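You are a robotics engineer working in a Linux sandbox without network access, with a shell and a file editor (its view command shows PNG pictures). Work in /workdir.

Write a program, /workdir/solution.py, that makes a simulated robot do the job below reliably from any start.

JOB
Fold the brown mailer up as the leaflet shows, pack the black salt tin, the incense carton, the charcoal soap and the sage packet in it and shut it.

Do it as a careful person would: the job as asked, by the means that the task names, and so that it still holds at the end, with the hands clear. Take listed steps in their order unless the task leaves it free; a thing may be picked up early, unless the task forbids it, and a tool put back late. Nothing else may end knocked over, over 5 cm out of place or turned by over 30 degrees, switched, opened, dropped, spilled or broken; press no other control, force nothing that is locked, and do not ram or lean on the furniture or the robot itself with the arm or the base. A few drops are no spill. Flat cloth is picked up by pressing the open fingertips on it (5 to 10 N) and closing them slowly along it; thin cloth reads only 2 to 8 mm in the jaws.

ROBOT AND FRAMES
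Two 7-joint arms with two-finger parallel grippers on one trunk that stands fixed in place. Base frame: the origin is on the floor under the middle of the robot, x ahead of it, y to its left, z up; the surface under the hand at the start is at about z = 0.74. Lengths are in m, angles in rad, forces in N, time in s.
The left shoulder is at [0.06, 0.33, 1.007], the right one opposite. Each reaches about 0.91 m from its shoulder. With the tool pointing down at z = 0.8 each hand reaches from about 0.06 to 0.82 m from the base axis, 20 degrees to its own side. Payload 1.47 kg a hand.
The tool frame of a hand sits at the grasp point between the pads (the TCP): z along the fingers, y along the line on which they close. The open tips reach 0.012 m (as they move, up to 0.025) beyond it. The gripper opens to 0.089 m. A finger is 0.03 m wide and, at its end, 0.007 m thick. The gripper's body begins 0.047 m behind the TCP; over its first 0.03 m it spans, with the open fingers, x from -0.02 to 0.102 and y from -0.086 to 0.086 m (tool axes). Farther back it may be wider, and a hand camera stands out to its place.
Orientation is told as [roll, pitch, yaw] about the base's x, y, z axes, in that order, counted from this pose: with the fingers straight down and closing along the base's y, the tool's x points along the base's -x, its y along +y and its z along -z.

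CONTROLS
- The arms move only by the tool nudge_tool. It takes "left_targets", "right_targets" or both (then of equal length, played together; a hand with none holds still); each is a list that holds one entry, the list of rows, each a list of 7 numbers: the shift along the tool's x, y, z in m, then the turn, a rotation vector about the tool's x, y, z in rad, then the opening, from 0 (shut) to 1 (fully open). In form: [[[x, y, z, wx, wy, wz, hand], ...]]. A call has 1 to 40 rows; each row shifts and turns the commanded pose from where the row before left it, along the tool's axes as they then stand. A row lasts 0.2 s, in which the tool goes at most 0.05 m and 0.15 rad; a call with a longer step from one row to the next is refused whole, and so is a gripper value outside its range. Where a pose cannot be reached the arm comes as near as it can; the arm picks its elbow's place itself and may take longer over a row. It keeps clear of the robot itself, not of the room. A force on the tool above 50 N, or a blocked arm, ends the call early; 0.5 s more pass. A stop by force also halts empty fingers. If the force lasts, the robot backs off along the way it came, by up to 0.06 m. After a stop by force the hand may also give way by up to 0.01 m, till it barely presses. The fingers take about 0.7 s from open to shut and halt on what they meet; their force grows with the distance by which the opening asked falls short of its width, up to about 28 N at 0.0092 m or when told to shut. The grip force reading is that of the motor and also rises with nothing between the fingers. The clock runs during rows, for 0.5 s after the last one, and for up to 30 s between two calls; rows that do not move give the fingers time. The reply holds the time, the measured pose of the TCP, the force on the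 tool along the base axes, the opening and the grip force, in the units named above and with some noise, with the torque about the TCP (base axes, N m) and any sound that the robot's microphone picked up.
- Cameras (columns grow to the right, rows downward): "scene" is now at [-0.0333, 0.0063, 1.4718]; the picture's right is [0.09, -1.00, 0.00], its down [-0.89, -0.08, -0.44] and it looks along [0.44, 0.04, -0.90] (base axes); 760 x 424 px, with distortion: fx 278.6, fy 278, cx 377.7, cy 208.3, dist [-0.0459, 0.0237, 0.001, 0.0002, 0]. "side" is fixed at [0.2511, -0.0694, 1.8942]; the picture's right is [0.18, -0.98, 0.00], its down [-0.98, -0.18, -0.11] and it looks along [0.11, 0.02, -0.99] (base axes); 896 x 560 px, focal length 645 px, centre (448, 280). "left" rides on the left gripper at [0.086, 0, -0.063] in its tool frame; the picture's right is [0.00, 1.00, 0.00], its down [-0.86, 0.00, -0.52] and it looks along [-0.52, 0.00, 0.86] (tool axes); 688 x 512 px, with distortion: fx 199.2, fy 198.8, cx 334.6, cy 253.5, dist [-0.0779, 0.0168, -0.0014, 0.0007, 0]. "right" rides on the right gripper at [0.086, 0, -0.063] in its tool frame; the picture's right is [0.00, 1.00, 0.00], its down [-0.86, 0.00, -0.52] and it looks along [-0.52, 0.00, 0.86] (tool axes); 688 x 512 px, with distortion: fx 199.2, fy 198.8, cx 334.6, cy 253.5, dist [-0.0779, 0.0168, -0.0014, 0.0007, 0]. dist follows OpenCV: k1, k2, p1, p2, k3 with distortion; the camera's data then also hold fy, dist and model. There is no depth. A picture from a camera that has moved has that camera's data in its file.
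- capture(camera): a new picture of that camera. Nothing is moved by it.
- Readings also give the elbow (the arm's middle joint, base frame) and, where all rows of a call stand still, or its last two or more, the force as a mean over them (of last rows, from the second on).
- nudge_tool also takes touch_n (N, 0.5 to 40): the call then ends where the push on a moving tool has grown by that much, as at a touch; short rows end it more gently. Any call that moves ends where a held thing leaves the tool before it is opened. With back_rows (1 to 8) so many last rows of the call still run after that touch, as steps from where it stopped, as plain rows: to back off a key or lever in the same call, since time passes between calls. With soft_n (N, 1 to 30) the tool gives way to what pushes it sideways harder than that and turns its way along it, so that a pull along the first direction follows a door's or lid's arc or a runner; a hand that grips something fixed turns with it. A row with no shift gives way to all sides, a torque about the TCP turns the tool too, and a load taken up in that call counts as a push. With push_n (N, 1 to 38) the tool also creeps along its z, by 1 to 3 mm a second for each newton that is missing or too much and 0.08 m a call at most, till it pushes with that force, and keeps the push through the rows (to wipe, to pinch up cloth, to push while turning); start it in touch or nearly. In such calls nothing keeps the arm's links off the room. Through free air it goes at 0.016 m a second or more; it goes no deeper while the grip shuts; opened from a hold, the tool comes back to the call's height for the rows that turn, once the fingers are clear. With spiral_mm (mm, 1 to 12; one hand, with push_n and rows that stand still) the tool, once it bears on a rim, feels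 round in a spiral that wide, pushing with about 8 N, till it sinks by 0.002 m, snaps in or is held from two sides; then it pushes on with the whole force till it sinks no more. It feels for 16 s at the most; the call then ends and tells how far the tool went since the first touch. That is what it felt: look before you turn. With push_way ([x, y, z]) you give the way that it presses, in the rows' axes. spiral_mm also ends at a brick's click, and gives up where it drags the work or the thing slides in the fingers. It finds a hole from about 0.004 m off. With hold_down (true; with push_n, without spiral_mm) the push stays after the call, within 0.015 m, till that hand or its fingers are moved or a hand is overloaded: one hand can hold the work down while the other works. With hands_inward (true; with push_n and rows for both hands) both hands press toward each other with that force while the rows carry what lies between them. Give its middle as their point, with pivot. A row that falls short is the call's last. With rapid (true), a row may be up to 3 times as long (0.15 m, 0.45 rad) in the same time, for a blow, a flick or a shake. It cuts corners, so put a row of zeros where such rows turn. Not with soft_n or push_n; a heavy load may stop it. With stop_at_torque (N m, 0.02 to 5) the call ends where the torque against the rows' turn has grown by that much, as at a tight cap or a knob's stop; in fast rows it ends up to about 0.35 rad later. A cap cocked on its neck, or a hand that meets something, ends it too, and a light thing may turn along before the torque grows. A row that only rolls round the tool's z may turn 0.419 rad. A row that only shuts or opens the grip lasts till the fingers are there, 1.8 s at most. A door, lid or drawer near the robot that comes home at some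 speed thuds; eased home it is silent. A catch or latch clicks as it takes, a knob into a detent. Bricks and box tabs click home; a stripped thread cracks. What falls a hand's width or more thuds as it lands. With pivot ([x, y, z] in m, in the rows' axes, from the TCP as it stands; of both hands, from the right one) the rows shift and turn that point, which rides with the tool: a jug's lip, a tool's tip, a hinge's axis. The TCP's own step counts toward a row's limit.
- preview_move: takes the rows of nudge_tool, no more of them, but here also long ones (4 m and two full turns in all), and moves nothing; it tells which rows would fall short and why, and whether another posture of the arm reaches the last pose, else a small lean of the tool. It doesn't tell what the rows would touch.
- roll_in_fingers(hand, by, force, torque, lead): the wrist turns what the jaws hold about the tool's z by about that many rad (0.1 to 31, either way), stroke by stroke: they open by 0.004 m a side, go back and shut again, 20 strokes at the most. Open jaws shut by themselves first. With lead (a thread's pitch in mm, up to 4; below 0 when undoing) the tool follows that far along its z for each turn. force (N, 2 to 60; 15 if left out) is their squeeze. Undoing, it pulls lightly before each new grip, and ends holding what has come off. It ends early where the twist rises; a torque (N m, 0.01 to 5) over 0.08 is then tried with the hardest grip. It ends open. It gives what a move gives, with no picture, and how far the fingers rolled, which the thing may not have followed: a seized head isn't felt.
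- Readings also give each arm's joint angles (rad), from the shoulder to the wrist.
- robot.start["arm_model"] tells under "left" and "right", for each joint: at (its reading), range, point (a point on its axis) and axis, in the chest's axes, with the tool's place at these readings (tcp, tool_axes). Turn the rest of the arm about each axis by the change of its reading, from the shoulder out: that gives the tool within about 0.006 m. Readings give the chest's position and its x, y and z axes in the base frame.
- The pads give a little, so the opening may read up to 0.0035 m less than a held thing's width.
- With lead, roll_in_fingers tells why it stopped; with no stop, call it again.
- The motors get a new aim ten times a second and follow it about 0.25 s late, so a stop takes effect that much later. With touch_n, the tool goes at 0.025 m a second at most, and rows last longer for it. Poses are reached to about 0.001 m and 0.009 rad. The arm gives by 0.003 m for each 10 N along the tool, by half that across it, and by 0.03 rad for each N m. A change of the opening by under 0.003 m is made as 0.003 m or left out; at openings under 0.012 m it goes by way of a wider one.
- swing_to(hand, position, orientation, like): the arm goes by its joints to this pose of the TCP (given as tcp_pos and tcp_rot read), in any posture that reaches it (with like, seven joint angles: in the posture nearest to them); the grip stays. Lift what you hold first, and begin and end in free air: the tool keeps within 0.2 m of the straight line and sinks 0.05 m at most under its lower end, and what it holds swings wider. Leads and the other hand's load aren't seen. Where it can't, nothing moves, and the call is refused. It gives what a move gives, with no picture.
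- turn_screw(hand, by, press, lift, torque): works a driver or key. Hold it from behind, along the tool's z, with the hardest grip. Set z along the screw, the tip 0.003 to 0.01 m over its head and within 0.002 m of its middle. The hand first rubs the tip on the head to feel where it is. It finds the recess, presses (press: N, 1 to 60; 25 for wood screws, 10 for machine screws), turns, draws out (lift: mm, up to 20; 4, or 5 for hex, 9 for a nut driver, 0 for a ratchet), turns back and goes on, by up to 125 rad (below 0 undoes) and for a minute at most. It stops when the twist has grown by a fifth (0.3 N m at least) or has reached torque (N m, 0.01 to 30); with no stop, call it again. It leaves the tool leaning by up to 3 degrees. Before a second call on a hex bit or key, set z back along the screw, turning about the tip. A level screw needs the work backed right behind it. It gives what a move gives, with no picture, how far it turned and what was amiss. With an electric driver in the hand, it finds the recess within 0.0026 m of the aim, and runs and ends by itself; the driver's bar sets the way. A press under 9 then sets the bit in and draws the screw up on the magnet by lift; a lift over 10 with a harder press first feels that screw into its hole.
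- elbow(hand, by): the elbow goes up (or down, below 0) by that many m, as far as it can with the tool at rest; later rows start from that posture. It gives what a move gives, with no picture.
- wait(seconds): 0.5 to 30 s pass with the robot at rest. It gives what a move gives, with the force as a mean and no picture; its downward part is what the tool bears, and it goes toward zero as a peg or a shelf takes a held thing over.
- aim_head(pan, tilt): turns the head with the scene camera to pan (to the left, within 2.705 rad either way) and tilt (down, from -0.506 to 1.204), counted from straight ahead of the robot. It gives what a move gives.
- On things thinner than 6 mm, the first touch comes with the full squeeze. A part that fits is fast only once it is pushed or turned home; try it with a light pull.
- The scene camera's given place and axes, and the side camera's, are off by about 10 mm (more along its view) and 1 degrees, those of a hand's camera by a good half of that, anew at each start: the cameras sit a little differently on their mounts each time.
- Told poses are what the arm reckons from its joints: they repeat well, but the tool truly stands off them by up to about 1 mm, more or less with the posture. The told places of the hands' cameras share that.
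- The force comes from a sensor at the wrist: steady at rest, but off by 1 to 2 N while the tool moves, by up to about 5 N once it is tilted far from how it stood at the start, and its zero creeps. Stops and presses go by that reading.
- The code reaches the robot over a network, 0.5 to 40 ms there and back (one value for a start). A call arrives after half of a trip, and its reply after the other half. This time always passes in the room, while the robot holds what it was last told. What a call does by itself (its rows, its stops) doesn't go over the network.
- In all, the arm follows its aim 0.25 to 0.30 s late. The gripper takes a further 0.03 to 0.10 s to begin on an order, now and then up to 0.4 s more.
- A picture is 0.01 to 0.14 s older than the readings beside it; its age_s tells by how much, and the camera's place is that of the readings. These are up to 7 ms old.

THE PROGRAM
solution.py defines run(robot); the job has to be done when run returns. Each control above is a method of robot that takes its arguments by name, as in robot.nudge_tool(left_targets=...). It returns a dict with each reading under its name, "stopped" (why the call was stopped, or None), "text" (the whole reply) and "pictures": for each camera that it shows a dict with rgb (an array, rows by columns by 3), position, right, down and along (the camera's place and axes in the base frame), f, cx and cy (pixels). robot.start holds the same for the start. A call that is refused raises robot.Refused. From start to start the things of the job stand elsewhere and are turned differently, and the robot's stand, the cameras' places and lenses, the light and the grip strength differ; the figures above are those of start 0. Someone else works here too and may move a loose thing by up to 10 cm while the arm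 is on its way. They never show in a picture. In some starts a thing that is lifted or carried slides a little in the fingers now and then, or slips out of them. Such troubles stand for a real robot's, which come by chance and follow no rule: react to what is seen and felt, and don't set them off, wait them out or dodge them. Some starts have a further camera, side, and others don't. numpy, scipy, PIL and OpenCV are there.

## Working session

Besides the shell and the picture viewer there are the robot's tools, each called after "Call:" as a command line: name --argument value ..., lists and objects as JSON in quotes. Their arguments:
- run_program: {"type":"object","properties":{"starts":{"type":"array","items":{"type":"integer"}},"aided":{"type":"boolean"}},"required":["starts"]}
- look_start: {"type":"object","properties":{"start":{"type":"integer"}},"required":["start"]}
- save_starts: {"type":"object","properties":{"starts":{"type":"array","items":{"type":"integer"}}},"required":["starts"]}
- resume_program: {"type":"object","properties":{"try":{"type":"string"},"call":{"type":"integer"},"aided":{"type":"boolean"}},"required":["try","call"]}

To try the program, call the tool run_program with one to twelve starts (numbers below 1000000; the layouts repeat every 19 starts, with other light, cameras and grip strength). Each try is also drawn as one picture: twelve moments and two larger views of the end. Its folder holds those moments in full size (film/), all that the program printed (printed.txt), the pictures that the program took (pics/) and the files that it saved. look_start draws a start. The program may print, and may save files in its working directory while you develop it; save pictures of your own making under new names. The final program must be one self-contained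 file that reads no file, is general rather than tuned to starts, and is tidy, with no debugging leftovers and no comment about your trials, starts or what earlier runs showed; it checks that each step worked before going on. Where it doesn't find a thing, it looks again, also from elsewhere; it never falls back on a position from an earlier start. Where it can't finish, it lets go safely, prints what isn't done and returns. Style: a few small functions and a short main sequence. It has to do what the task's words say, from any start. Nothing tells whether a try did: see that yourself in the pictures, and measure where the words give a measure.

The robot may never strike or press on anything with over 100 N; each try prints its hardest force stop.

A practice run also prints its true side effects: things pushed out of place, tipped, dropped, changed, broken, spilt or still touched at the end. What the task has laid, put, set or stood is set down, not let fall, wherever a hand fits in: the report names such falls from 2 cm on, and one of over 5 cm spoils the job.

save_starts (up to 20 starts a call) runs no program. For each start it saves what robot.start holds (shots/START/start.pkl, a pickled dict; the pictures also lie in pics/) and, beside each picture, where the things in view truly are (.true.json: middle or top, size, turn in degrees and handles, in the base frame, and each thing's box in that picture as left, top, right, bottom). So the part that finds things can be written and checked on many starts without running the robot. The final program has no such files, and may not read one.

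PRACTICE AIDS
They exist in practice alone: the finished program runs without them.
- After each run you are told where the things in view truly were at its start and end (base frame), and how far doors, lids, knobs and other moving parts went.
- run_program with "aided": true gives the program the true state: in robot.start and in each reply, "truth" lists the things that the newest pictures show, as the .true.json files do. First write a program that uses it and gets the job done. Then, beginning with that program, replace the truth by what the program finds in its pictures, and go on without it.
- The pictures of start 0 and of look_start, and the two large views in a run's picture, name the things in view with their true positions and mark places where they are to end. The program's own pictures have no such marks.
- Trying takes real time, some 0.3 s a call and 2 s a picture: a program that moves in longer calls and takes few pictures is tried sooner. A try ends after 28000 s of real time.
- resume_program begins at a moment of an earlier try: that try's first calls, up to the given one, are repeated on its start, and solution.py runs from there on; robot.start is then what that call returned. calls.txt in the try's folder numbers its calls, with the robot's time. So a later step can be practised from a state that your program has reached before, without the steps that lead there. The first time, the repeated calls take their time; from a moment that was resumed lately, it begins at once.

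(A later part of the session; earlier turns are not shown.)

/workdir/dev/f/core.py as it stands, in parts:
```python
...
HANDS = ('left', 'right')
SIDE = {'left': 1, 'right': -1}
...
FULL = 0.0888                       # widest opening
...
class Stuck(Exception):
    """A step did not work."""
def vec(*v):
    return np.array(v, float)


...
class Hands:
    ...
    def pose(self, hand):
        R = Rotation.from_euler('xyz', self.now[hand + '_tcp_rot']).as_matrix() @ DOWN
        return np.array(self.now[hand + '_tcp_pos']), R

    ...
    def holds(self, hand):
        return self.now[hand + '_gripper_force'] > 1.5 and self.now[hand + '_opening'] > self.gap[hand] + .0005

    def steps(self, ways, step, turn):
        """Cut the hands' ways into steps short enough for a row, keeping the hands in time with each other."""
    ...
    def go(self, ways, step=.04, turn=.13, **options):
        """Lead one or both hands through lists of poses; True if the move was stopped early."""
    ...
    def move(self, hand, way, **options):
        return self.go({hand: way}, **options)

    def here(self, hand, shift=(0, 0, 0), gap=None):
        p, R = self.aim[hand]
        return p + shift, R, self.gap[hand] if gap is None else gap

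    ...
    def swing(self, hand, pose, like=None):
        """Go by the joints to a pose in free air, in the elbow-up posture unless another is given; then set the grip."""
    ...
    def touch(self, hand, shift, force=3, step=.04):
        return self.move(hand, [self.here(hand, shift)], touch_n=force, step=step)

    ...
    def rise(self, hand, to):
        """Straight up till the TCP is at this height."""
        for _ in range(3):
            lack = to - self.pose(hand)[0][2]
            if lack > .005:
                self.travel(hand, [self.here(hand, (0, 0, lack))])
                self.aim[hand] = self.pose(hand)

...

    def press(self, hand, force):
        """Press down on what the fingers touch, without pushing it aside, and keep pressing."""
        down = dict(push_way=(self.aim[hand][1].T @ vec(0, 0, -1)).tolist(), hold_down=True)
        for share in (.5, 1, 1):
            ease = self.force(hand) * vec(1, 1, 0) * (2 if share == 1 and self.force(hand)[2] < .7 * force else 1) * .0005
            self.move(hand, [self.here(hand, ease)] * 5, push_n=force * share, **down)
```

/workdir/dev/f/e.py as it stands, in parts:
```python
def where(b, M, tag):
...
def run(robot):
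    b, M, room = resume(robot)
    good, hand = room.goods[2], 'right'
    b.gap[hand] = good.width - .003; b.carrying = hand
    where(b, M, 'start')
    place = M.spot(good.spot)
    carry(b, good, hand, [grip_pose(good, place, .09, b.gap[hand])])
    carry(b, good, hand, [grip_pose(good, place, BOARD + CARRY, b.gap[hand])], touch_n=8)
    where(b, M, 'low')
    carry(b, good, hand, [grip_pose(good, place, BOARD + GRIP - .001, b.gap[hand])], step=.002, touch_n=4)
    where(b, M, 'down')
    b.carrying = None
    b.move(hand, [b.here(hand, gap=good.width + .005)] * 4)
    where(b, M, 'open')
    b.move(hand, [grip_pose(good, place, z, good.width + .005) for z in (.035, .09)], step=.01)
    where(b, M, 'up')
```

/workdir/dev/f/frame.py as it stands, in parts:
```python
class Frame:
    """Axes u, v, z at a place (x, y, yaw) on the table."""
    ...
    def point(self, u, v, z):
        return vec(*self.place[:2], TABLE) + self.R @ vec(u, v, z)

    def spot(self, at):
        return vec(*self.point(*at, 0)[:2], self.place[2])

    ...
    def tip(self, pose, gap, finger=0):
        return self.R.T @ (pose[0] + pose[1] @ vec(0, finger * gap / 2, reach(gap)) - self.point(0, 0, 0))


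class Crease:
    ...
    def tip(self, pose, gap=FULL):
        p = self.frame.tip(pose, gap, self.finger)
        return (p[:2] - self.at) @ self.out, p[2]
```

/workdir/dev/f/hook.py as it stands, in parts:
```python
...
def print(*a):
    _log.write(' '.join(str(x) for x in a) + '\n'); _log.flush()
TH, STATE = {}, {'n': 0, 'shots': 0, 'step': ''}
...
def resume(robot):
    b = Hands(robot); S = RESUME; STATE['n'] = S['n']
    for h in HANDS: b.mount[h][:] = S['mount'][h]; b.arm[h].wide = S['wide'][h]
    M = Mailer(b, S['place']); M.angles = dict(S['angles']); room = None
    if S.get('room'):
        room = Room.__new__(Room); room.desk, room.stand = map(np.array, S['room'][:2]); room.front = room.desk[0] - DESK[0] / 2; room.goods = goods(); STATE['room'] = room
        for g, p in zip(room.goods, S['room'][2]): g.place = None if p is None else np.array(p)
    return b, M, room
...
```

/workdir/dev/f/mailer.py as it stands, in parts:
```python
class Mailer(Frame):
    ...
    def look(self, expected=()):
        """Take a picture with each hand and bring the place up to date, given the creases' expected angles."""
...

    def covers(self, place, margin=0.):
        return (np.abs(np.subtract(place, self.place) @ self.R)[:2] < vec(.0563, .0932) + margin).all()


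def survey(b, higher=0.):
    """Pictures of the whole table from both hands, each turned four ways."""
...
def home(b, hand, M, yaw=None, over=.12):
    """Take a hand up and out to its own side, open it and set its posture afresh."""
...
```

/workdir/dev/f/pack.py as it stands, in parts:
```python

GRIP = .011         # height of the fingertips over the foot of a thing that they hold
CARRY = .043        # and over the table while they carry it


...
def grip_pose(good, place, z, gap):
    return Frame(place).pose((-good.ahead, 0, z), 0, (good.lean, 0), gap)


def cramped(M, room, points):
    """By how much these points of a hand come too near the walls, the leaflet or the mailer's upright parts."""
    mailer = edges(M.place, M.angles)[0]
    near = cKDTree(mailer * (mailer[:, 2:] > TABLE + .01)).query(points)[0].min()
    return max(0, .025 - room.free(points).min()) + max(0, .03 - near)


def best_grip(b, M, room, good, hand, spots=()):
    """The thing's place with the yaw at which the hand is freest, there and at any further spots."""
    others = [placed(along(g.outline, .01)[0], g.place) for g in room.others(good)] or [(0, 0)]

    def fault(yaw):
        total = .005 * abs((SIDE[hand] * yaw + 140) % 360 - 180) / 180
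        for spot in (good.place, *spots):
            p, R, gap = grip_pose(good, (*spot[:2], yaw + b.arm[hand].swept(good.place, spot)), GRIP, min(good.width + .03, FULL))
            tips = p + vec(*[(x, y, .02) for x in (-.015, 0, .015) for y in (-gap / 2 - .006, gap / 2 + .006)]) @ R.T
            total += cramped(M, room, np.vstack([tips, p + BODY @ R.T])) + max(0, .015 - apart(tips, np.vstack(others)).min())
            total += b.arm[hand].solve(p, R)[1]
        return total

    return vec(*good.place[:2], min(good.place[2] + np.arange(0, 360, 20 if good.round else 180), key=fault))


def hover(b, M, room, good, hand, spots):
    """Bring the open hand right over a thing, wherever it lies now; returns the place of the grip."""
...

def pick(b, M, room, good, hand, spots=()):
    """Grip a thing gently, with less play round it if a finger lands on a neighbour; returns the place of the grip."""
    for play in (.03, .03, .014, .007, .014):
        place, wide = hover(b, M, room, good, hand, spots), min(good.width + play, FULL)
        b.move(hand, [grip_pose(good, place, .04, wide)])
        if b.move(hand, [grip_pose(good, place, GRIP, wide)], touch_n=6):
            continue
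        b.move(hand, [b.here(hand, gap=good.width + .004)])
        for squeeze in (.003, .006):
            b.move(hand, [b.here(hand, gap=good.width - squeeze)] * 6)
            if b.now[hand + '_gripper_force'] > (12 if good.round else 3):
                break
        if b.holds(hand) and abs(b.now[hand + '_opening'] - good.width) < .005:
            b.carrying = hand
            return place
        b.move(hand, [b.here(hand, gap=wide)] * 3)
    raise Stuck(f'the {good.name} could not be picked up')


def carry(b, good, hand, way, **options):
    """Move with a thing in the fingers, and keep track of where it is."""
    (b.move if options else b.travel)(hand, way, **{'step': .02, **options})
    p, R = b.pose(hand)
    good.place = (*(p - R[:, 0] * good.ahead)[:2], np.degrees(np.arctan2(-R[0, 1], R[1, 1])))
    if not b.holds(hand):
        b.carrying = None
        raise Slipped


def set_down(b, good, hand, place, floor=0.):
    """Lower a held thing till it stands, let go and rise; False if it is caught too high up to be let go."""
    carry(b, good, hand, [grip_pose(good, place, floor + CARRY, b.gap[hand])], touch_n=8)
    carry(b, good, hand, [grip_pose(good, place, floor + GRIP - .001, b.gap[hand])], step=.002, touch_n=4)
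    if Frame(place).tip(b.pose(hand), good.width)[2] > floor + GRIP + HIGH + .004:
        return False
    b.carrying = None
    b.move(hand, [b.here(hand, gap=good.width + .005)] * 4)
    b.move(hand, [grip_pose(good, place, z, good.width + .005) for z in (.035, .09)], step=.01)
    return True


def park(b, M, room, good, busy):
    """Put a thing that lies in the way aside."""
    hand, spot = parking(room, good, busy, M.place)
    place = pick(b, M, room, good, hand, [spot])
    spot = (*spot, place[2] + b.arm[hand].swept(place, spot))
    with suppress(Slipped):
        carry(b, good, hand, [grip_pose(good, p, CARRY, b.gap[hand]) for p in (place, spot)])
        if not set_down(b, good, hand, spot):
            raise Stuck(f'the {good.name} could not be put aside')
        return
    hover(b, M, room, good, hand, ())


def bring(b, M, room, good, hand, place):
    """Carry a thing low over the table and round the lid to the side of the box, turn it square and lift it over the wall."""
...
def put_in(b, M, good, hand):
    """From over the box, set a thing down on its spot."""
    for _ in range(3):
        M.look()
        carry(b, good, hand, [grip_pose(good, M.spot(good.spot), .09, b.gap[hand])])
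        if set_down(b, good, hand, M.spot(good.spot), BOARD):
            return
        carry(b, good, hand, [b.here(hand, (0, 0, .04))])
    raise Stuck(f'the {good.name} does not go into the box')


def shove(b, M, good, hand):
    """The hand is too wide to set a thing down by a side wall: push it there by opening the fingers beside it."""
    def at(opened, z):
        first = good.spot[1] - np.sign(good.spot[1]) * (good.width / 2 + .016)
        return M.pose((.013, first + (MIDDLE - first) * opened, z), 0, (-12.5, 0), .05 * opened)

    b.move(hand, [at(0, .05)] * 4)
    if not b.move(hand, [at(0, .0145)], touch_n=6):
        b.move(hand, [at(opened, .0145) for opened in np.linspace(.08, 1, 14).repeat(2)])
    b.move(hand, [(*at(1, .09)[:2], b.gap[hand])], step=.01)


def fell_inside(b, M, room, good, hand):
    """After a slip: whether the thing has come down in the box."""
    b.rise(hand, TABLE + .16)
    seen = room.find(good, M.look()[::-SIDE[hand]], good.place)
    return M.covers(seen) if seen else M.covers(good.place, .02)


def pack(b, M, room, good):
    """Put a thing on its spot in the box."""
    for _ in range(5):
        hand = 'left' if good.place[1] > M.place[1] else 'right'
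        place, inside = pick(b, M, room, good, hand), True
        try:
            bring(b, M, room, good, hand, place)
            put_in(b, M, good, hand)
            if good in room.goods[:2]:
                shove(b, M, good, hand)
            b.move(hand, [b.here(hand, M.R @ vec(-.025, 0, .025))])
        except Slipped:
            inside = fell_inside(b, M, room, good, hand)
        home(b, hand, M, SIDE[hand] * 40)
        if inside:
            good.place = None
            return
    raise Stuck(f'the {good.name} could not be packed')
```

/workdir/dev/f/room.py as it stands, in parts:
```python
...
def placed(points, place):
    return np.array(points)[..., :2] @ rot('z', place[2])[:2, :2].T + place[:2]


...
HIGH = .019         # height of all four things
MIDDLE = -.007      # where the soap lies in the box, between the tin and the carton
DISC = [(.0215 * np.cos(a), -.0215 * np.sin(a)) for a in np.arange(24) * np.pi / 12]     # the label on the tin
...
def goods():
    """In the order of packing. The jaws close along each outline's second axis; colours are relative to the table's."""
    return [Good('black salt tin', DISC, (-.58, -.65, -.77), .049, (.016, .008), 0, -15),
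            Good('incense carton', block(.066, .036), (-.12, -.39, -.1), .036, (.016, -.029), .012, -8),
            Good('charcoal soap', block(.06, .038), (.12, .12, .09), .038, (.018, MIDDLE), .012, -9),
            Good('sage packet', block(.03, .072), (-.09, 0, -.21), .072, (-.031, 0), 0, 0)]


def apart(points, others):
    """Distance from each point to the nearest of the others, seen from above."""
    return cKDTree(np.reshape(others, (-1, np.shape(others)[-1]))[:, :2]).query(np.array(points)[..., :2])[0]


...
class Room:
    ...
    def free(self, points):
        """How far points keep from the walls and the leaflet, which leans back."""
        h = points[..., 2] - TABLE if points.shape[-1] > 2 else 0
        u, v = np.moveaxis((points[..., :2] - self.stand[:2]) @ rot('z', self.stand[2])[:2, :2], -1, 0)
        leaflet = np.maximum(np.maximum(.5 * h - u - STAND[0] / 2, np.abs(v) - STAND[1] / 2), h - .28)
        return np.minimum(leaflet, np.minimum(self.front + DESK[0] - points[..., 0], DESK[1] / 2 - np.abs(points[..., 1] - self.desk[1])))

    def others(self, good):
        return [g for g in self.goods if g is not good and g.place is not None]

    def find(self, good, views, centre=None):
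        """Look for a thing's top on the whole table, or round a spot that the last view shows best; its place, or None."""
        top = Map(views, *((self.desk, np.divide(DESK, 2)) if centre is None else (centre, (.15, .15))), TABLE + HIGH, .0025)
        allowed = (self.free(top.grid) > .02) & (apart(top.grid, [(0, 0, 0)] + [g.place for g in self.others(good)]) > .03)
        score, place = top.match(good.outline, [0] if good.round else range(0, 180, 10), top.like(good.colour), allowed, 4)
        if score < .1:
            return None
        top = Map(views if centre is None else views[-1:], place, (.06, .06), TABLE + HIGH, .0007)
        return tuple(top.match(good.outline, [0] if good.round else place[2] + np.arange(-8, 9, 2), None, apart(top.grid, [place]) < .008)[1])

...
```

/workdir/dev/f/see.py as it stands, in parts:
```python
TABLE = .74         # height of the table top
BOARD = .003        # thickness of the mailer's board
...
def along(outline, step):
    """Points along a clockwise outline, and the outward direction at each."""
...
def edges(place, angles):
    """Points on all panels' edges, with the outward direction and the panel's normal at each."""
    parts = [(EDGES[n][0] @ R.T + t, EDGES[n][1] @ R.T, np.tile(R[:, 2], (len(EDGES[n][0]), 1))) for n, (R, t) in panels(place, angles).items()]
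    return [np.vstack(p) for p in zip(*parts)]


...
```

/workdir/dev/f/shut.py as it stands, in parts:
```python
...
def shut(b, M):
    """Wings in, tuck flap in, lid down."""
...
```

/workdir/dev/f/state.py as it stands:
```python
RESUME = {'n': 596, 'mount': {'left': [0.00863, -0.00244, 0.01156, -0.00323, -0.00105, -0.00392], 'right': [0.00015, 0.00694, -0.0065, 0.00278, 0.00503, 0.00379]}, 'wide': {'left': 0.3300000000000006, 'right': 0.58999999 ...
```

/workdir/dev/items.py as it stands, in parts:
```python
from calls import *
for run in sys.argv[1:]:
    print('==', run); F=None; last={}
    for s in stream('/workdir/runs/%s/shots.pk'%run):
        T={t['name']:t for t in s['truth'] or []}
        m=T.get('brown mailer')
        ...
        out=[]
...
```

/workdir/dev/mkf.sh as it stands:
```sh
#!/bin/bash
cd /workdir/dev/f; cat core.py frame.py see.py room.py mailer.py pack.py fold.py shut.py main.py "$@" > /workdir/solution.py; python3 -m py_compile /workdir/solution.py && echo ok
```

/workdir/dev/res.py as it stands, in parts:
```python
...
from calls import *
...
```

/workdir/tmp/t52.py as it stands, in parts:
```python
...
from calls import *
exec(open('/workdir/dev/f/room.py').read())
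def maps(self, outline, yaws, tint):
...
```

```bash
cd /workdir && cat runs/108_start109/log.txt; dev/py dev/calls.py 108_start109 590 620 r | cut -c1-100; dev/py dev/sh.py 108_start109:597,598,602,603,606,607
```

```text
599 start [0.39, 0.037, 0.741] black [16. 49. 13.] 22.0; incen [ 16. -58.  12.] 178.0; charc [17. -8. 93.] -3.0; sage  [  66. -468.    9.] 169.0
604 low [0.39, 0.037, 0.741] black [16. 49. 13.] 22.0; incen [ 16. -58.  12.] 178.0; charc [17. -8. 49.] -3.0; sage  [  66. -468.    9.] 169.0
608 down [0.39, 0.037, 0.741] black [16. 49. 13.] 22.0; incen [ 16. -58.  12.] 178.0; charc [17. -8. 17.] -3.0; sage  [  66. -468.    9.] 169.0
612 open [0.39, 0.037, 0.741] black [16. 50. 13.] 22.0; incen [ 16. -62.  12.] -179.0; charc [17. -8. 12.] -3.0; sage  [  66. -468.    9.] 169.0
616 up [0.39, 0.037, 0.741] black [16. 50. 13.] 22.0; incen [ 16. -62.  12.] -179.0; charc [17. -8. 12.] -3.0; sage  [  66. -468.    9.] 169.0
600 travel nu |r tip[395.9  28.9  89.9] g38 F[ 0.3 -0.4 -0.4]
601 carry nu |r tip[395.5  28.3  45.8] g38 F[ 0.2 -0.3 -0.1]
605 carry nu |r tip[395.2  28.8  13. ] g38 F[ 0.1 -0.3 -0.2]
609  nu |r tip[395.7  28.8  14. ] g43 F[ 0.3 -0.5  0.2]
613  nu |r tip[395.6  28.8  90.2] g43 F[ 0.4 -0.5  0. ]
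```

```bash
cd /workdir && dev/py dev/items.py $(cd runs; ls -d 10[2-5]_start*) | grep -E "==|incen" | awk '/==/{if(l)print r,l; r=$2; next}{l=$0}END{print r,l}' | cut -c1-170; python3 - <<'E'
s=open('/workdir/dev/f/e.py').read()
s=s.replace("""    b.move(hand, [b.here(hand, gap=good.width + .005)] * 4)
    where(b, M, 'open')
""","""    for g in (-.0002, .0028, .006):
        b.move(hand, [b.here(hand, gap=good.width + g)] * 4)
        where(b, M, 'open %s %s %s' % (g, b.now['right_opening'], b.now['right_gripper_force']))
""")
open('/workdir/dev/f/e.py','w').write(s)
E
dev/mkf.sh hook.py state.py e.py
```

```text
102_start12 535 pack/pick/hover incen [17. 54. 12.] -2; charc [ 19. -56.  12.] 1
102_start13 623 shut/fold_wing/hold_wall incen [17. 56. 12.] -2
102_start15 562 pack/pick/hover incen [16. 55. 12.] -1; charc [ 20. -55.  12.] 2
102_start7 566 pack/pick/hover incen [17. 53. 12.] -2; charc [ 22. -56.  12.] 2
103_start28 581 shut/fold_wing/hold_wall incen [18. 55. 13.] 0; black [14.  0. 13.] 0
103_start36 486 pack/pick/hover incen [16. 53. 12.] -2; charc [ 21. -56.  12.] 1
103_start40 595 shut/fold_wing/hold_wall incen [20. 54. 13.] -2; black [15.  0. 13.] 0
103_start52 595 shut/fold_wing/hold_wall incen [20. 54. 13.] -2; black [15.  0. 13.] 0
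103_start54 687 shut/tuck_in incen [20. 54. 12.] -2; charc [ 22. -59.  12.] 1
103_start56 697 shut/tuck_in incen [18. 56. 12.] -2
104_start38 572 shut/fold_wing/hold_wall incen [15. 56. 13.] -2; charc [ 21. -59.  12.] 2; black [14. -1. 13.] 0
104_start42 564 pack/pick/hover incen [15. 54. 12.] -2; charc [ 18. -56.  12.] 1
104_start48 555 pack/pick/hover incen [16. 55. 12.] -2; charc [ 20. -55.  12.] 2
104_start52 555 pack/pick/hover incen [16. 55. 12.] -2; charc [ 20. -55.  12.] 2
105_start39 655 shut incen [19. 55. 12.] -2
105_start41 630 shut/tuck_in incen [17. 54. 12.] -2
105_start52 567 pack/pick/hover incen [17. 53. 12.] -1; charc [ 19. -56.  12.] 1
105_start71 591 pack/pick/hover incen [17. 54. 12.] -2; charc [ 18. -55.  12.] 1
ok
```

Call:
resume_program --try "107_start109" --call 597 --aided true

```text
start 109: the program ran to its end; ended at 1015 s after 28 calls; force stops 0; side effects: none; picture: runs/109_start109/film.png
truly, at the start (base frame, m): brown mailer middle [0.483, 0.144, 0.741], turned -168.0 degrees; black salt tin middle [0.262, 0.178, 0.749], turned 31.0 degrees; brown mailer inside top [0.484, 0.14, 0.743], turned -168.0 degrees; incense carton middle [0.42, 0.324, 0.749], turned -134.0 degrees; charcoal soap middle [0.294, -0.34, 0.749], turned -160.0 degrees; sage packet middle [0.431, -0.434, 0.749], turned 169.0 degrees; brown mailer front wall middle [0.465, 0.23, 0.741], turned to 0.0 degrees (shut 90.0, open 0.0); brown mailer left front ear middle [0.577, 0.252, 0.741], turned to -0.0 degrees (shut 90.0, open 0.0); brown mailer right front ear middle [0.352, 0.205, 0.741], turned to -0.0 degrees (shut 90.0, open 0.0); brown mailer tuck flap middle [0.536, -0.108, 0.741], turned to -0.0 degrees (shut 90.0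, open 0.0); brown mailer left outer wall middle [0.605, 0.17, 0.741], turned to -0.0 degrees (shut 90.0, open 0.0); brown mailer right outer wall middle [0.361, 0.118, 0.741], turned to -0.0 degrees (shut 90.0, open 0.0); brown mailer left wall top middle [0.639, 0.177, 0.741], turned to 0.0 degrees (shut 90.0, open 0.0); brown mailer right wall top middle [0.326, 0.111, 0.741], turned to 0.0 degrees (shut 90.0, open 0.0); brown mailer back wall middle [0.501, 0.058, 0.741], turned to -0.0 degrees (shut 90.0, open 0.0); brown mailer right lid wing middle [0.416, -0.049, 0.741], turned to 0.0 degrees (shut 90.0, open 0.0)
truly, at the end (base frame, m): brown mailer middle [0.39, 0.037, 0.741], turned -93.0 degrees; black salt tin middle [0.409, 0.086, 0.753], turned 22.0 degrees; brown mailer inside top [0.394, 0.037, 0.743], turned -93.0 degrees; incense carton middle [0.403, -0.026, 0.752], turned 180.0 degrees; charcoal soap middle [0.407, 0.028, 0.752], turned -3.0 degrees; sage packet middle [0.431, -0.434, 0.749], turned 169.0 degrees; brown mailer lid middle [0.446, 0.034, 0.859], turned to 1.4 degrees (shut 90.0, open 0.0); brown mailer right wall top middle [0.385, -0.053, 0.805], turned to 89.3 degrees (shut 90.0, open 0.0); brown mailer back wall middle [0.447, 0.034, 0.773], turned to 89.4 degrees (shut 90.0, open 0.0); brown mailer front wall middle [0.333, 0.04, 0.773], turned to 89.4 degrees (shut 90.0, open 0.0); brown mailer tuck flap middle [0.44, 0.034, 0.942], turned to 9.5 degrees (shut 90.0, open 0.0); brown mailer left wall top middle [0.394, 0.127, 0.804], turned to 92.1 degrees (shut 90.0, open 0.0); brown mailer right lid wing middle [0.441, -0.071, 0.86], turned to -0.6 degrees (shut 90.0, open 0.0); brown mailer right inner wall middle [0.385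, -0.049, 0.774], turned to 90.0 degrees (shut 90.0, open 0.0); brown mailer right outer wall middle [0.385, -0.056, 0.773], turned to 89.6 degrees (shut 90.0, open 0.0); brown mailer left inner wall middle [0.394, 0.123, 0.773], turned to 87.2 degrees (shut 90.0, open 0.0)
truly, parts that move: brown mailer front wall turns from 90 (shut) to 0 (open) degrees: 0 at the start, 0 to 89.4 on the way, 89.4 at the end; brown mailer left front ear turns from 90 (shut) to 0 (open) degrees: -0 at the start, -0 to -0 on the way, -0 at the end; brown mailer right front ear turns from 90 (shut) to 0 (open) degrees: -0 at the start, -0 to 89.5 on the way, 89.5 at the end; brown mailer tuck flap turns from 90 (shut) to 0 (open) degrees: -0 at the start, -0 to 9.5 on the way, 9.5 at the end; brown mailer left outer wall turns from 90 (shut) to 0 (open) degrees: -0 at the start, -0 to 89.6 on the way, 89.6 at the end; brown mailer right outer wall turns from 90 (shut) to 0 (open) degrees: -0 at the start, -0 to 89.6 on the way, 89.6 at the end; brown mailer left wall top turns from 90 (shut) to 0 (open) degrees: 0 at the start, 0 to 92.1 on the way, 92.1 at the end; brown mailer right wall top turns from 90 (shut) to 0 (open) degrees: 0 at the start, 0 to 89.3 on the way, 89.3 at the end
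```

```bash
cd /workdir && cat runs/109_start109/log.txt
```

```text
599 start [0.39, 0.037, 0.741] black [16. 49. 13.] 22.0; incen [ 16. -58.  12.] 178.0; charc [17. -8. 93.] -3.0; sage  [  66. -468.    9.] 169.0
604 low [0.39, 0.037, 0.741] black [16. 49. 13.] 22.0; incen [ 16. -58.  12.] 178.0; charc [18. -8. 49.] -3.0; sage  [  66. -468.    9.] 169.0
608 down [0.39, 0.037, 0.741] black [16. 49. 13.] 22.0; incen [ 16. -58.  12.] 178.0; charc [17. -8. 17.] -3.0; sage  [  66. -468.    9.] 169.0
612 open -0.0002 0.038 0.1 [0.39, 0.037, 0.741] black [16. 50. 13.] 22.0; incen [ 16. -60.  12.] 179.0; charc [17. -8. 12.] -3.0; sage  [  66. -468.    9.] 169.0
616 open 0.0028 0.0413 0.0 [0.39, 0.037, 0.741] black [16. 50. 13.] 22.0; incen [ 16. -60.  12.] 179.0; charc [17. -8. 12.] -3.0; sage  [  66. -468.    9.] 169.0
620 open 0.006 0.044 0.1 [0.39, 0.037, 0.741] black [16. 50. 13.] 22.0; incen [ 16. -62.  12.] 180.0; charc [17. -8. 12.] -3.0; sage  [  66. -468.    9.] 169.0
624 up [0.39, 0.037, 0.741] black [16. 50. 13.] 22.0; incen [ 16. -62.  12.] 180.0; charc [17. -8. 12.] -3.0; sage  [  66. -468.    9.] 169.0
```

```bash
cd /workdir && python3 - <<'E'
s=open('/workdir/dev/f/e.py').read()
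i=s.index("    carry(b, good, hand, [grip_pose(good, place, BOARD + GRIP - .001")
s=s[:i]+"""    carry(b, good, hand, [grip_pose(good, place, .016, b.gap[hand])], step=.002, touch_n=4)
    where(b, M, 'down')
    b.carrying = None
    b.move(hand, [b.here(hand, gap=good.width + .004)] * 4)
    where(b, M, 'open %s' % M.tip(b.pose(hand), b.now['right_opening']))
    for z in (.017, .016, .015, .014, .013, .012):
        b.move(hand, [grip_pose(good, place, z, good.width + .004)] * 2)
        b.move(hand, [grip_pose(good, place, z, good.width + .008)] * 4)
        where(b, M, 'z %s %s' % (M.tip(b.pose(hand), b.now['right_opening']) * 1e3, b.now['right_opening']))
        b.move(hand, [grip_pose(good, place, z, good.width + .004)] * 2)
"""
open('/workdir/dev/f/e.py','w').write(s)
E
dev/mkf.sh hook.py state.py e.py
```

```text
ok
```

Call:
resume_program --try "107_start109" --call 597 --aided true

```text
start 109: the program ran to its end; ended at 1033 s after 52 calls; force stops 0; side effects: or cones is still touched; picture: runs/110_start109/film.png
truly, at the start (base frame, m): brown mailer middle [0.483, 0.144, 0.741], turned -168.0 degrees; black salt tin middle [0.262, 0.178, 0.749], turned 31.0 degrees; brown mailer inside top [0.484, 0.14, 0.743], turned -168.0 degrees; incense carton middle [0.42, 0.324, 0.749], turned -134.0 degrees; charcoal soap middle [0.294, -0.34, 0.749], turned -160.0 degrees; sage packet middle [0.431, -0.434, 0.749], turned 169.0 degrees; brown mailer front wall middle [0.465, 0.23, 0.741], turned to 0.0 degrees (shut 90.0, open 0.0); brown mailer left front ear middle [0.577, 0.252, 0.741], turned to -0.0 degrees (shut 90.0, open 0.0); brown mailer right front ear middle [0.352, 0.205, 0.741], turned to -0.0 degrees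 (shut 90.0, open 0.0); brown mailer tuck flap middle [0.536, -0.108, 0.741], turned to -0.0 degrees (shut 90.0, open 0.0); brown mailer left outer wall middle [0.605, 0.17, 0.741], turned to -0.0 degrees (shut 90.0, open 0.0); brown mailer right outer wall middle [0.361, 0.118, 0.741], turned to -0.0 degrees (shut 90.0, open 0.0); brown mailer left wall top middle [0.639, 0.177, 0.741], turned to 0.0 degrees (shut 90.0, open 0.0); brown mailer right wall top middle [0.326, 0.111, 0.741], turned to 0.0 degrees (shut 90.0, open 0.0); brown mailer back wall middle [0.501, 0.058, 0.741], turned to -0.0 degrees (shut 90.0, open 0.0); brown mailer right lid wing middle [0.416, -0.049, 0.741], turned to 0.0 degrees (shut 90.0, open 0.0)
truly, at the end (base frame, m): brown mailer middle [0.39, 0.037, 0.741], turned -93.0 degrees; black salt tin middle [0.41, 0.087, 0.753], turned 22.0 degrees; brown mailer inside top [0.394, 0.037, 0.743], turned -93.0 degrees; incense carton middle [0.404, -0.021, 0.753], turned 178.0 degrees; charcoal soap middle [0.407, 0.028, 0.752], turned -3.0 degrees; sage packet middle [0.431, -0.434, 0.749], turned 169.0 degrees; brown mailer back wall middle [0.447, 0.034, 0.773], turned to 89.5 degrees (shut 90.0, open 0.0); brown mailer front wall middle [0.333, 0.04, 0.773], turned to 89.4 degrees (shut 90.0, open 0.0); brown mailer right inner wall middle [0.385, -0.049, 0.774], turned to 90.0 degrees (shut 90.0, open 0.0); brown mailer right outer wall middle [0.385, -0.056, 0.773], turned to 89.6 degrees (shut 90.0, open 0.0); brown mailer right wall top middle [0.385, -0.053, 0.805], turned to 89.3 degrees (shut 90.0, open 0.0); brown mailer left inner wall middle [0.394, 0.123, 0.773], turned to 87.2 degrees (shut 90.0, open 0.0); brown mailer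 lid middle [0.446, 0.034, 0.859], turned to 1.4 degrees (shut 90.0, open 0.0); brown mailer left outer wall middle [0.395, 0.13, 0.773], turned to 89.6 degrees (shut 90.0, open 0.0); brown mailer left wall top middle [0.395, 0.127, 0.804], turned to 92.1 degrees (shut 90.0, open 0.0); brown mailer right lid wing middle [0.441, -0.071, 0.86], turned to -0.6 degrees (shut 90.0, open 0.0)
truly, parts that move: brown mailer front wall turns from 90 (shut) to 0 (open) degrees: 0 at the start, 0 to 89.4 on the way, 89.4 at the end; brown mailer left front ear turns from 90 (shut) to 0 (open) degrees: -0 at the start, -0 to -0 on the way, -0 at the end; brown mailer right front ear turns from 90 (shut) to 0 (open) degrees: -0 at the start, -0 to 89.5 on the way, 89.5 at the end; brown mailer tuck flap turns from 90 (shut) to 0 (open) degrees: -0 at the start, -0 to 9.5 on the way, 9.5 at the end; brown mailer left outer wall turns from 90 (shut) to 0 (open) degrees: -0 at the start, -0 to 89.6 on the way, 89.6 at the end; brown mailer right outer wall turns from 90 (shut) to 0 (open) degrees: -0 at the start, -0 to 89.6 on the way, 89.6 at the end; brown mailer left wall top turns from 90 (shut) to 0 (open) degrees: 0 at the start, 0 to 92.1 on the way, 92.1 at the end; brown mailer right wall top turns from 90 (shut) to 0 (open) degrees: 0 at the start, 0 to 89.3 on the way, 89.3 at the end
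```

```bash
cd /workdir && cat runs/110_start109/log.txt | sed 's/; sage.*//'
```

```text
599 start [0.39, 0.037, 0.741] black [16. 49. 13.] 22.0; incen [ 16. -58.  12.] 178.0; charc [17. -8. 93.] -3.0
604 low [0.39, 0.037, 0.741] black [16. 49. 13.] 22.0; incen [ 16. -58.  12.] 178.0; charc [18. -8. 50.] -3.0
608 down [0.39, 0.037, 0.741] black [16. 49. 13.] 22.0; incen [ 16. -58.  12.] 178.0; charc [18. -8. 20.] -3.0
612 open [ 0.006 -0.007  0.016] [0.39, 0.037, 0.741] black [16. 49. 13.] 22.0; incen [ 16. -58.  12.] 178.0; charc [17. -8. 12.] -3.0
617 z [ 6.685 -6.113 16.606] 0.046 [0.39, 0.037, 0.741] black [16. 49. 13.] 22.0; incen [ 16. -58.  12.] 178.0; charc [17. -8. 12.] -3.0
623 z [ 6.49  -6.224 15.706] 0.046 [0.39, 0.037, 0.741] black [16. 49. 13.] 22.0; incen [ 16. -58.  12.] 178.0; charc [17. -8. 12.] -3.0
629 z [ 5.902 -6.502 14.607] 0.046 [0.39, 0.037, 0.741] black [16. 50. 13.] 22.0; incen [ 16. -58.  12.] 178.0; charc [17. -8. 12.] -3.0
635 z [ 6.416 -5.712 14.584] 0.0464 [0.39, 0.037, 0.741] black [17. 50. 13.] 22.0; incen [ 16. -57.  12.] 178.0; charc [17. -8. 12.] -3.0
641 z [ 6.344 -6.659 14.407] 0.0467 [0.39, 0.037, 0.741] black [17. 50. 13.] 22.0; incen [ 16. -57.  13.] 178.0; charc [17. -8. 12.] -3.0
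647 z [ 6.303 -5.303 14.632] 0.046 [0.39, 0.037, 0.741] black [17. 51. 13.] 22.0; incen [ 17. -57.  12.] 178.0; charc [17. -8. 12.] -3.0
```

```bash
cd /workdir && cp -r dev/f dev/keep/f107 && python3 - <<'E'
p='/workdir/dev/f/pack.py'; s=open(p).read()
s=s.replace('''GRIP = .011         # height of the fingertips over the foot of a thing that they hold
CARRY = .043        # and over the table while they carry it
''','''GRIP = .011         # height of the fingertips over the table as they shut on a thing
CARRY = .043        # and while they carry it
SLIM = .0165        # and between things in the box: any deeper, the thick of the fingers would push those aside
''')
s=s.replace('''def cramped(M, room, points):
    """By how much these points of a hand come too near the walls, the leaflet or the mailer's upright parts."""
    mailer = edges(M.place, M.angles)[0]
    near = cKDTree(mailer * (mailer[:, 2:] > TABLE + .01)).query(points)[0].min()
    return max(0, .025 - room.free(points).min()) + max(0, .03 - near)
''','''def cramped(M, room, points):
    """By how much these points of a hand come too near the walls, the leaflet or the mailer's upright parts."""
    return max(0, .025 - room.free(points).min()) + max(0, .03 - cKDTree(M.upright()).query(points)[0].min())
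''')
s=s.replace('''    others = [placed(along(g.outline, .01)[0], g.place) for g in room.others(good)] or [(0, 0)]

    def fault(yaw):''','''    def fault(yaw):''')
s=s.replace("apart(tips, np.vstack(others)).min()","apart(tips, room.neighbours(good)).min()")
i,j=s.index('def pick('),s.index('def carry(')
s=s[:i]+'''def drag(b, hand, frame, start, end, lean):
    """Press the shut fingertips on a thing's top and slide it along."""
    b.rise(hand, TABLE + .2)
    b.swing(hand, frame.pose((*start, .18), 0, lean))
    b.move(hand, [frame.pose((*start, .08), 0, lean)])
    b.touch(hand, (0, 0, -.07))
    b.move(hand, [b.here(hand)] * 5 + [b.here(hand, frame.R @ vec(*(end - start), 0))], step=.004, **b.downward(hand, 5))
    b.move(hand, [frame.pose((*end, .09), 0, lean)])


def drag_clear(b, M, room, good, hand, place):
    """Slide a thing away from the mailer or a neighbour, to make room for the fingers."""
    ways, near = np.array(DISC) / np.linalg.norm(DISC[0]), np.vstack([edges(M.place, M.angles)[0][:, :2], room.neighbours(good)])
    spots = placed(ways * .07, place)
    best = np.min([apart(spots, near), room.free(spots) - .04, spots[:, 0] - room.front + .04], 0).argmax()
    drag(b, hand, Frame(place), ways[best] * .008, ways[best] * .078, ways[best] * 15)
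    good.place = (*spots[best], place[2])


def pick(b, M, room, good, hand, spots=()):
    """Grip a thing gently; returns the place of the grip."""
    for _ in range(5):
        place, wide = hover(b, M, room, good, hand, spots), min(good.width + .03, FULL)
        b.move(hand, [b.here(hand, gap=wide)] * 2)
        if apart(place, M.upright()) < .075 or b.move(hand, [grip_pose(good, place, z, wide) for z in (.04, GRIP)], touch_n=6):
            drag_clear(b, M, room, good, hand, place)
            continue
        b.move(hand, [b.here(hand, gap=good.width + .004)])
        for squeeze in (.003, .006):
            b.move(hand, [b.here(hand, gap=good.width - squeeze)] * 6)
            if b.now[hand + '_gripper_force'] > (12 if good.round else 3):
                break
        if b.holds(hand) and abs(b.now[hand + '_opening'] - good.width) < .005:
            b.carrying = hand
            return place
        b.move(hand, [b.here(hand, gap=wide)] * 3)
    raise Stuck(f'the {good.name} could not be picked up')


'''+s[j:]
s=s.replace('''def set_down(b, good, hand, place, floor=0.):
    """Lower a held thing till it stands, let go and rise; False if it is caught too high up to be let go."""
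    carry(b, good, hand, [grip_pose(good, place, floor + CARRY, b.gap[hand])], touch_n=8)
    carry(b, good, hand, [grip_pose(good, place, floor + GRIP - .001, b.gap[hand])], step=.002, touch_n=4)
    if Frame(place).tip(b.pose(hand), good.width)[2] > floor + GRIP + HIGH + .004:
''','''def set_down(b, good, hand, place, low):
    """Lower a held thing till the fingertips are this low, let go and rise; False if it is caught too high up to be let go."""
    carry(b, good, hand, [grip_pose(good, place, CARRY + BOARD, b.gap[hand])], touch_n=8)
    carry(b, good, hand, [grip_pose(good, place, low, b.gap[hand])], step=.002, touch_n=4)
    if Frame(place).tip(b.pose(hand), good.width)[2] > BOARD + GRIP + HIGH + .004:
''')
s=s.replace("if not set_down(b, good, hand, spot):","if not set_down(b, good, hand, spot, GRIP - .003):")
s=s.replace("if set_down(b, good, hand, M.spot(good.spot), BOARD):","if set_down(b, good, hand, M.spot(good.spot), SLIM if good.spot[1] == MIDDLE else GRIP + .002):")
s=s.replace("at(0, .0145)","at(0, SLIM)").replace("at(opened, .0145)","at(opened, SLIM)")
i=s.index('def fell_inside(')
s=s[:i]+'''def fell_inside(b, M, room, good, hand):
    """After a slip: whether the thing has come down in the box. If so, slide it to its spot."""
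    b.rise(hand, TABLE + .16)
    if not M.covers(good.place, .04):
        return False
    b.move(hand, [M.pose((-.02, 0, .12), 0, (-8, 0), FULL)])
    good.place = room.find(good, M.look()[::-SIDE[hand]], M.place) or room.find(good, survey(b, .05))
    if good.place is None:
        return True
    if M.covers(good.place):
        at = M.local(good.place)
        start = np.clip(at, (-.035, -.05), (.015, .05))
        drag(b, hand, M, start, np.clip(start + good.spot - at, (-.035, -.05), (.02, .05)), (-10, -250 * start[1]))
    return M.covers(good.place)


def pack(b, M, room, good):
    """Put a thing on its spot in the box."""
    for _ in range(5):
        hand = 'left' if good.place[1] > M.place[1] else 'right'
        place = pick(b, M, room, good, hand)
        try:
            bring(b, M, room, good, hand, place)
            put_in(b, M, good, hand)
        except Slipped:
            if not fell_inside(b, M, room, good, hand):
                home(b, hand, M, SIDE[hand] * 40)
                continue
        if good in room.goods[:2]:
            shove(b, M, good, hand)
        b.move(hand, [b.here(hand, M.R @ vec(-.025, 0, .025))])
        home(b, hand, M, SIDE[hand] * 40)
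        good.place = None
        return
    raise Stuck(f'the {good.name} could not be packed')
'''
open(p,'w').write(s)
p='/workdir/dev/f/mailer.py'; s=open(p).read()
s=s.replace('''    def covers(self, place, margin=0.):
        return (np.abs(np.subtract(place, self.place) @ self.R)[:2] < vec(.0563, .0932) + margin).all()
''','''    def local(self, place):
        return (np.subtract(place, self.place) @ self.R)[:2]

    def covers(self, place, margin=0.):
        return (np.abs(self.local(place)) < vec(.0563, .0932) + margin).all()

    def upright(self):
        """Points on the edges that stand off the table; the others are put out of the way, at the base."""
        points = edges(self.place, self.angles)[0]
        return points * (points[:, 2:] > TABLE + .01)
''')
open(p,'w').write(s)
p='/workdir/dev/f/room.py'; s=open(p).read()
s=s.replace('''    def find(self, good''','''    def neighbours(self, good):
        """Points on the outlines of the other things that still lie on the table."""
        return np.vstack([(0, 0)] + [placed(along(g.outline, .01)[0], g.place) for g in self.others(good)])

    def find(self, good''',1)
open(p,'w').write(s)
p='/workdir/dev/f/core.py'; s=open(p).read()
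s=s.replace('''    def press(self, hand, force):
        """Press down on what the fingers touch, without pushing it aside, and keep pressing."""
        down = dict(push_way=(self.aim[hand][1].T @ vec(0, 0, -1)).tolist(), hold_down=True)
''','''    def downward(self, hand, force):
        return dict(push_n=force, push_way=(self.aim[hand][1].T @ vec(0, 0, -1)).tolist())

    def press(self, hand, force):
        """Press down on what the fingers touch, without pushing it aside, and keep pressing."""
''').replace("push_n=force * share, **down)","hold_down=True, **self.downward(hand, force * share))")
open(p,'w').write(s)
E
grep -n "pack/pick/hover\|^4[5-9][0-9] \|^5[0-2][0-9] " runs/107_start105/log.txt | head -20
```

```text
48:473  e[ 0.3 -0.4  0. ] lbe=90/90 lfe=90/90 ll=92/90 lr=88/90 lw=90/90 lid=1/0
50:504  e[-0.4 -0.5 -0.6] rfe=90/90 rl=89/90 rr=91/90 rw=90/90
51:509 find black salt tin e [1.6 0.7 0. ]
52:513 pick black salt tin left [ 0.604  0.339 39.963] 0.0485 16.7
53:519 pack/put_in e[ 0.8  1.3 -1.2] 
```

```bash
cd /workdir && dev/py dev/res.py 107_start105 504 fit; cat > dev/f/drop.py <<'E'


def where(b, M, tag):
    STATE['fresh'] = {}
    for c in ('right', 'left', 'side'):
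        if c in b.robot.start['pictures'] or c in HANDS:
            b.robot.capture(camera=c)
    T = STATE['fresh']; m = T.get('brown mailer'); F = Frame((*m['centre'][:2], m['yaw'] + 90)) if m else M
    print(STATE['n'], tag, m and m['centre'], '; '.join('%s %s %s t%s' % (g.name[:5], np.round((np.array(T[g.name]['centre']) - F.point(0, 0, 0)) @ F.R * 1e3), round((T[g.name]['yaw'] - F.place[2] + 90) % 180 - 90), T[g.name].get('tilt', '')) for g in goods() if g.name in T and abs(T[g.name]['centre'][1] - F.place[1]) < .25))


_carry = carry
def carry(b, good, hand, way, **options):
    M, todo = STATE['M'], DROPS.get(good.name[:4])
    if todo and len(way) == 3 and abs(M.tip(way[-1], way[-1][2])[2] - .09) < .003:
        v = todo.pop(0); steps = [s[0] for s in b.steps({hand: way}, .005, .13)]
        n = next((i for i, s in enumerate(steps) if SIDE[hand] * M.tip(s, s[2])[1] < v), len(steps) - 1)
        b.move(hand, steps[:n + 1][::-4][::-1]); b.carrying = None; gap = b.gap[hand]
        b.move(hand, [b.here(hand, gap=good.width + .004)] * 4); b.move(hand, [b.here(hand, gap=gap)] * 4)
        where(b, M, 'DROP %s %s %s' % (good.name, hand, v))
        return _carry(b, good, hand, [b.here(hand)])
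    return _carry(b, good, hand, way, **options)


_drag = drag
def drag(b, hand, frame, start, end, lean):
    _drag(b, hand, frame, start, end, lean); where(b, STATE['M'], 'dragged %s %s' % (start, end))


def run(robot):
    b, M, room = resume(robot); STATE['M'] = M
    try:
        for good in room.goods:
            pack(b, M, room, good); where(b, M, 'packed')
        if SHUT: shut(b, M)
    except Stuck as e:
        print('Stopped', e)
E
echo "DROPS = {'blac': [.1, .06], 'ince': [.12, .05], 'char': [.095, .05], 'sage': [.13, .04]}; SHUT = True" > dev/f/e.py; dev/mkf.sh hook.py state.py drop.py e.py
```

```text
504  [0.39459, 0.03153, 1.37593] {'front': 90, 'back': 89, 'tuck': 9, 'lid': 0, 'left back ear': 90, 'left front ear': 90, 'right back ear': 90, 'right front ear': 90, 'left wall': 90, 'left rim': 90, 'left lining': 90, 'right wall': 90, 'right rim': 90, 'right lining': 90}
ok
```

Call:
resume_program --try "107_start105" --call 505 --aided true

```text
start 105: the program crashed; ended at 1188 s after 213 calls; force stops 0; side effects: or tin was dropped, not set down; or cones was dropped, not set down; or soap was dropped, not set down; black salt tin was let fall 9 cm into its place; incense carton was let fall 7 cm into its place; charcoal soap was let fall 8 cm into its place; picture: runs/111_start105/film.png
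truly, at the start (base frame, m): brown mailer middle [0.411, -0.191, 0.741], turned 27.0 degrees; black salt tin middle [0.405, 0.337, 0.749], turned -137.0 degrees; brown mailer inside top [0.409, -0.188, 0.743], turned 27.0 degrees; incense carton middle [0.371, 0.241, 0.749], turned 161.0 degrees; charcoal soap middle [0.537, -0.342, 0.749], turned 8.0 degrees; sage packet middle [0.397, -0.411, 0.749], turned -97.0 degrees; brown mailer right lid wing middle [0.425, 0.012, 0.741], turned to 0.0 degrees (shut 90.0, open 0.0); brown mailer right back ear middle [0.473, -0.062, 0.741], turned to 0.0 degrees (shut 90.0, open 0.0); brown mailer front wall middle [0.451, -0.269, 0.741], turned to 0.0 degrees (shut 90.0, open 0.0); brown mailer left front ear middle [0.348, -0.321, 0.741], turned to -0.0 degrees (shut 90.0, open 0.0); brown mailer left outer wall middle [0.299, -0.248, 0.741], turned to -0.0 degrees (shut 90.0, open 0.0); brown mailer tuck flap middle [0.293, 0.038, 0.741], turned to -0.0 degrees (shut 90.0, open 0.0); brown mailer lid middle [0.331, -0.036, 0.741], turned to -0.0 degrees (shut 90.0, open 0.0); brown mailer left wall top middle [0.268, -0.264, 0.741], turned to -0.0 degrees (shut 90.0, open 0.0); brown mailer back wall middle [0.37, -0.113, 0.741], turned to -0.0 degrees (shut 90.0, open 0.0); brown mailer left back ear middle [0.269, -0.166, 0.741], turned to 0.0 degrees (shut 90.0, open 0.0)
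truly, at the end (base frame, m): brown mailer middle [0.397, 0.032, 0.741], turned -89.0 degrees; black salt tin middle [0.365, 0.187, 0.749], turned 152.0 degrees; brown mailer inside top [0.401, 0.032, 0.743], turned -89.0 degrees; incense carton middle [0.376, 0.151, 0.759], turned 1.0 degrees; charcoal soap middle [0.398, -0.015, 0.752], turned 3.0 degrees; sage packet middle [0.397, -0.411, 0.749], turned -97.0 degrees; brown mailer tuck flap middle [0.447, 0.033, 0.942], turned to 9.7 degrees (shut 90.0, open 0.0); brown mailer lid middle [0.453, 0.033, 0.859], turned to 1.4 degrees (shut 90.0, open 0.0); brown mailer left lid wing middle [0.452, 0.138, 0.86], turned to -1.2 degrees (shut 90.0, open 0.0); brown mailer right lid wing middle [0.455, -0.072, 0.86], turned to -0.8 degrees (shut 90.0, open 0.0); brown mailer left wall top middle [0.395, 0.122, 0.805], turned to 89.1 degrees (shut 90.0, open 0.0); brown mailer right wall top middle [0.398, -0.058, 0.804], turned to 90.7 degrees (shut 90.0, open 0.0); brown mailer front wall middle [0.34, 0.031, 0.773], turned to 89.4 degrees (shut 90.0, open 0.0); brown mailer left outer wall middle [0.395, 0.126, 0.773], turned to 89.6 degrees (shut 90.0, open 0.0); brown mailer left inner wall middle [0.395, 0.118, 0.774], turned to 90.3 degrees (shut 90.0, open 0.0); brown mailer back wall middle [0.454, 0.033, 0.773], turned to 89.4 degrees (shut 90.0, open 0.0)
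truly, parts that move: brown mailer right lid wing turns from 90 (shut) to 0 (open) degrees: 0 at the start, -0.9 to 0.2 on the way, -0.8 at the end; brown mailer right back ear turns from 90 (shut) to 0 (open) degrees: 0 at the start, -1.7 to 133.1 on the way, 89.5 at the end; brown mailer front wall turns from 90 (shut) to 0 (open) degrees: 0 at the start, 0 to 139.5 on the way, 89.4 at the end; brown mailer left front ear turns from 90 (shut) to 0 (open) degrees: -0 at the start, -9.5 to 128.4 on the way, 89.5 at the end; brown mailer left outer wall turns from 90 (shut) to 0 (open) degrees: -0 at the start, -0 to 91 on the way, 89.6 at the end; brown mailer tuck flap turns from 90 (shut) to 0 (open) degrees: -0 at the start, -0 to 28.6 on the way, 9.7 at the end; brown mailer lid turns from 90 (shut) to 0 (open) degrees: -0 at the start, -2.1 to 15.5 on the way, 1.4 at the end; brown mailer left wall top turns from 90 (shut) to 0 (open) degrees: -0 at the start, -0.2 to 98.1 on the way, 89.1 at the end
ry(b, good, hand, [M.pose((-.03, s * .16, .09), s * 15, (good.lean, 0), gap), M.pose((-.025, s * .08, .09), 0, (good.lean, 0), gap),
    ~~~~~^^^^^^^^^^^^^^^^^^^^^^^^^^^^^^^^^^^^^^^^^^^^^^^^^^^^^^^^^^^^^^^^^^^^^^^^^^^^^^^^^^^^^^^^^^^^^^^^^^^^^^^^^^^^^^^^^^^^^^^^^^^^^^^^^^
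                          grip_pose(good, M.spot(good.spot), .09, gap)])
                          ^^^^^^^^^^^^^^^^^^^^^^^^^^^^^^^^^^^^^^^^^^^^^^
  File "solution.py", line 1522, in carry
    return _carry(b, good, hand, [b.here(hand)])
  File "solution.py", line 888, in carry
    raise Slipped
<run_path>.Slipped

During handling of the above exception, another exception occurred:

Traceback (most recent call last):
  File "solution.py", line 1535, in run
    pack(b, M, room, good); where(b, M, 'packed')
    ~~~~^^^^^^^^^^^^^^^^^^
  File "solution.py", line 984, in pack
    if not fell_inside(b, M, room, good, hand):
           ~~~~~~~~~~~^^^^^^^^^^^^^^^^^^^^^^^^
  File "solution.py", line 1466, in _w
    r = f(*a, **k); b = STATE['b']
  File "solution.py", line 965, in fell_inside
    good.place = room.find(good, M.look()[::-SIDE[hand]], M.place) or room.find(good, survey(b, .05))
                                                                                      ~~~~~~^^^^^^^^
  File "solution.py", line 717, in survey
    b.swing(hand, Frame((0, 0, 0)).pose((x, SIDE[hand] * y, z + higher), SIDE[hand] * yaw, (0, 0), FULL))
    ~~~~~~~^^^^^^^^^^^^^^^^^^^^^^^^^^^^^^^^^^^^^^^^^^^^^^^^^^^^^^^^^^^^^^^^^^^^^^^^^^^^^^^^^^^^^^^^^^^^^^
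  File "solution.py", line 200, in swing
    if self.note(self.robot.swing_to(hand=hand, position=p.tolist(), like=like.tolist(),
                 ~~~~~~~~~~~~~~~~~~~^^^^^^^^^^^^^^^^^^^^^^^^^^^^^^^^^^^^^^^^^^^^^^^^^^^^
  File "solution.py", line 1403, in call
    r = getattr(self.robot, name)(**k)
Refused: it found no way there; nothing moved
```

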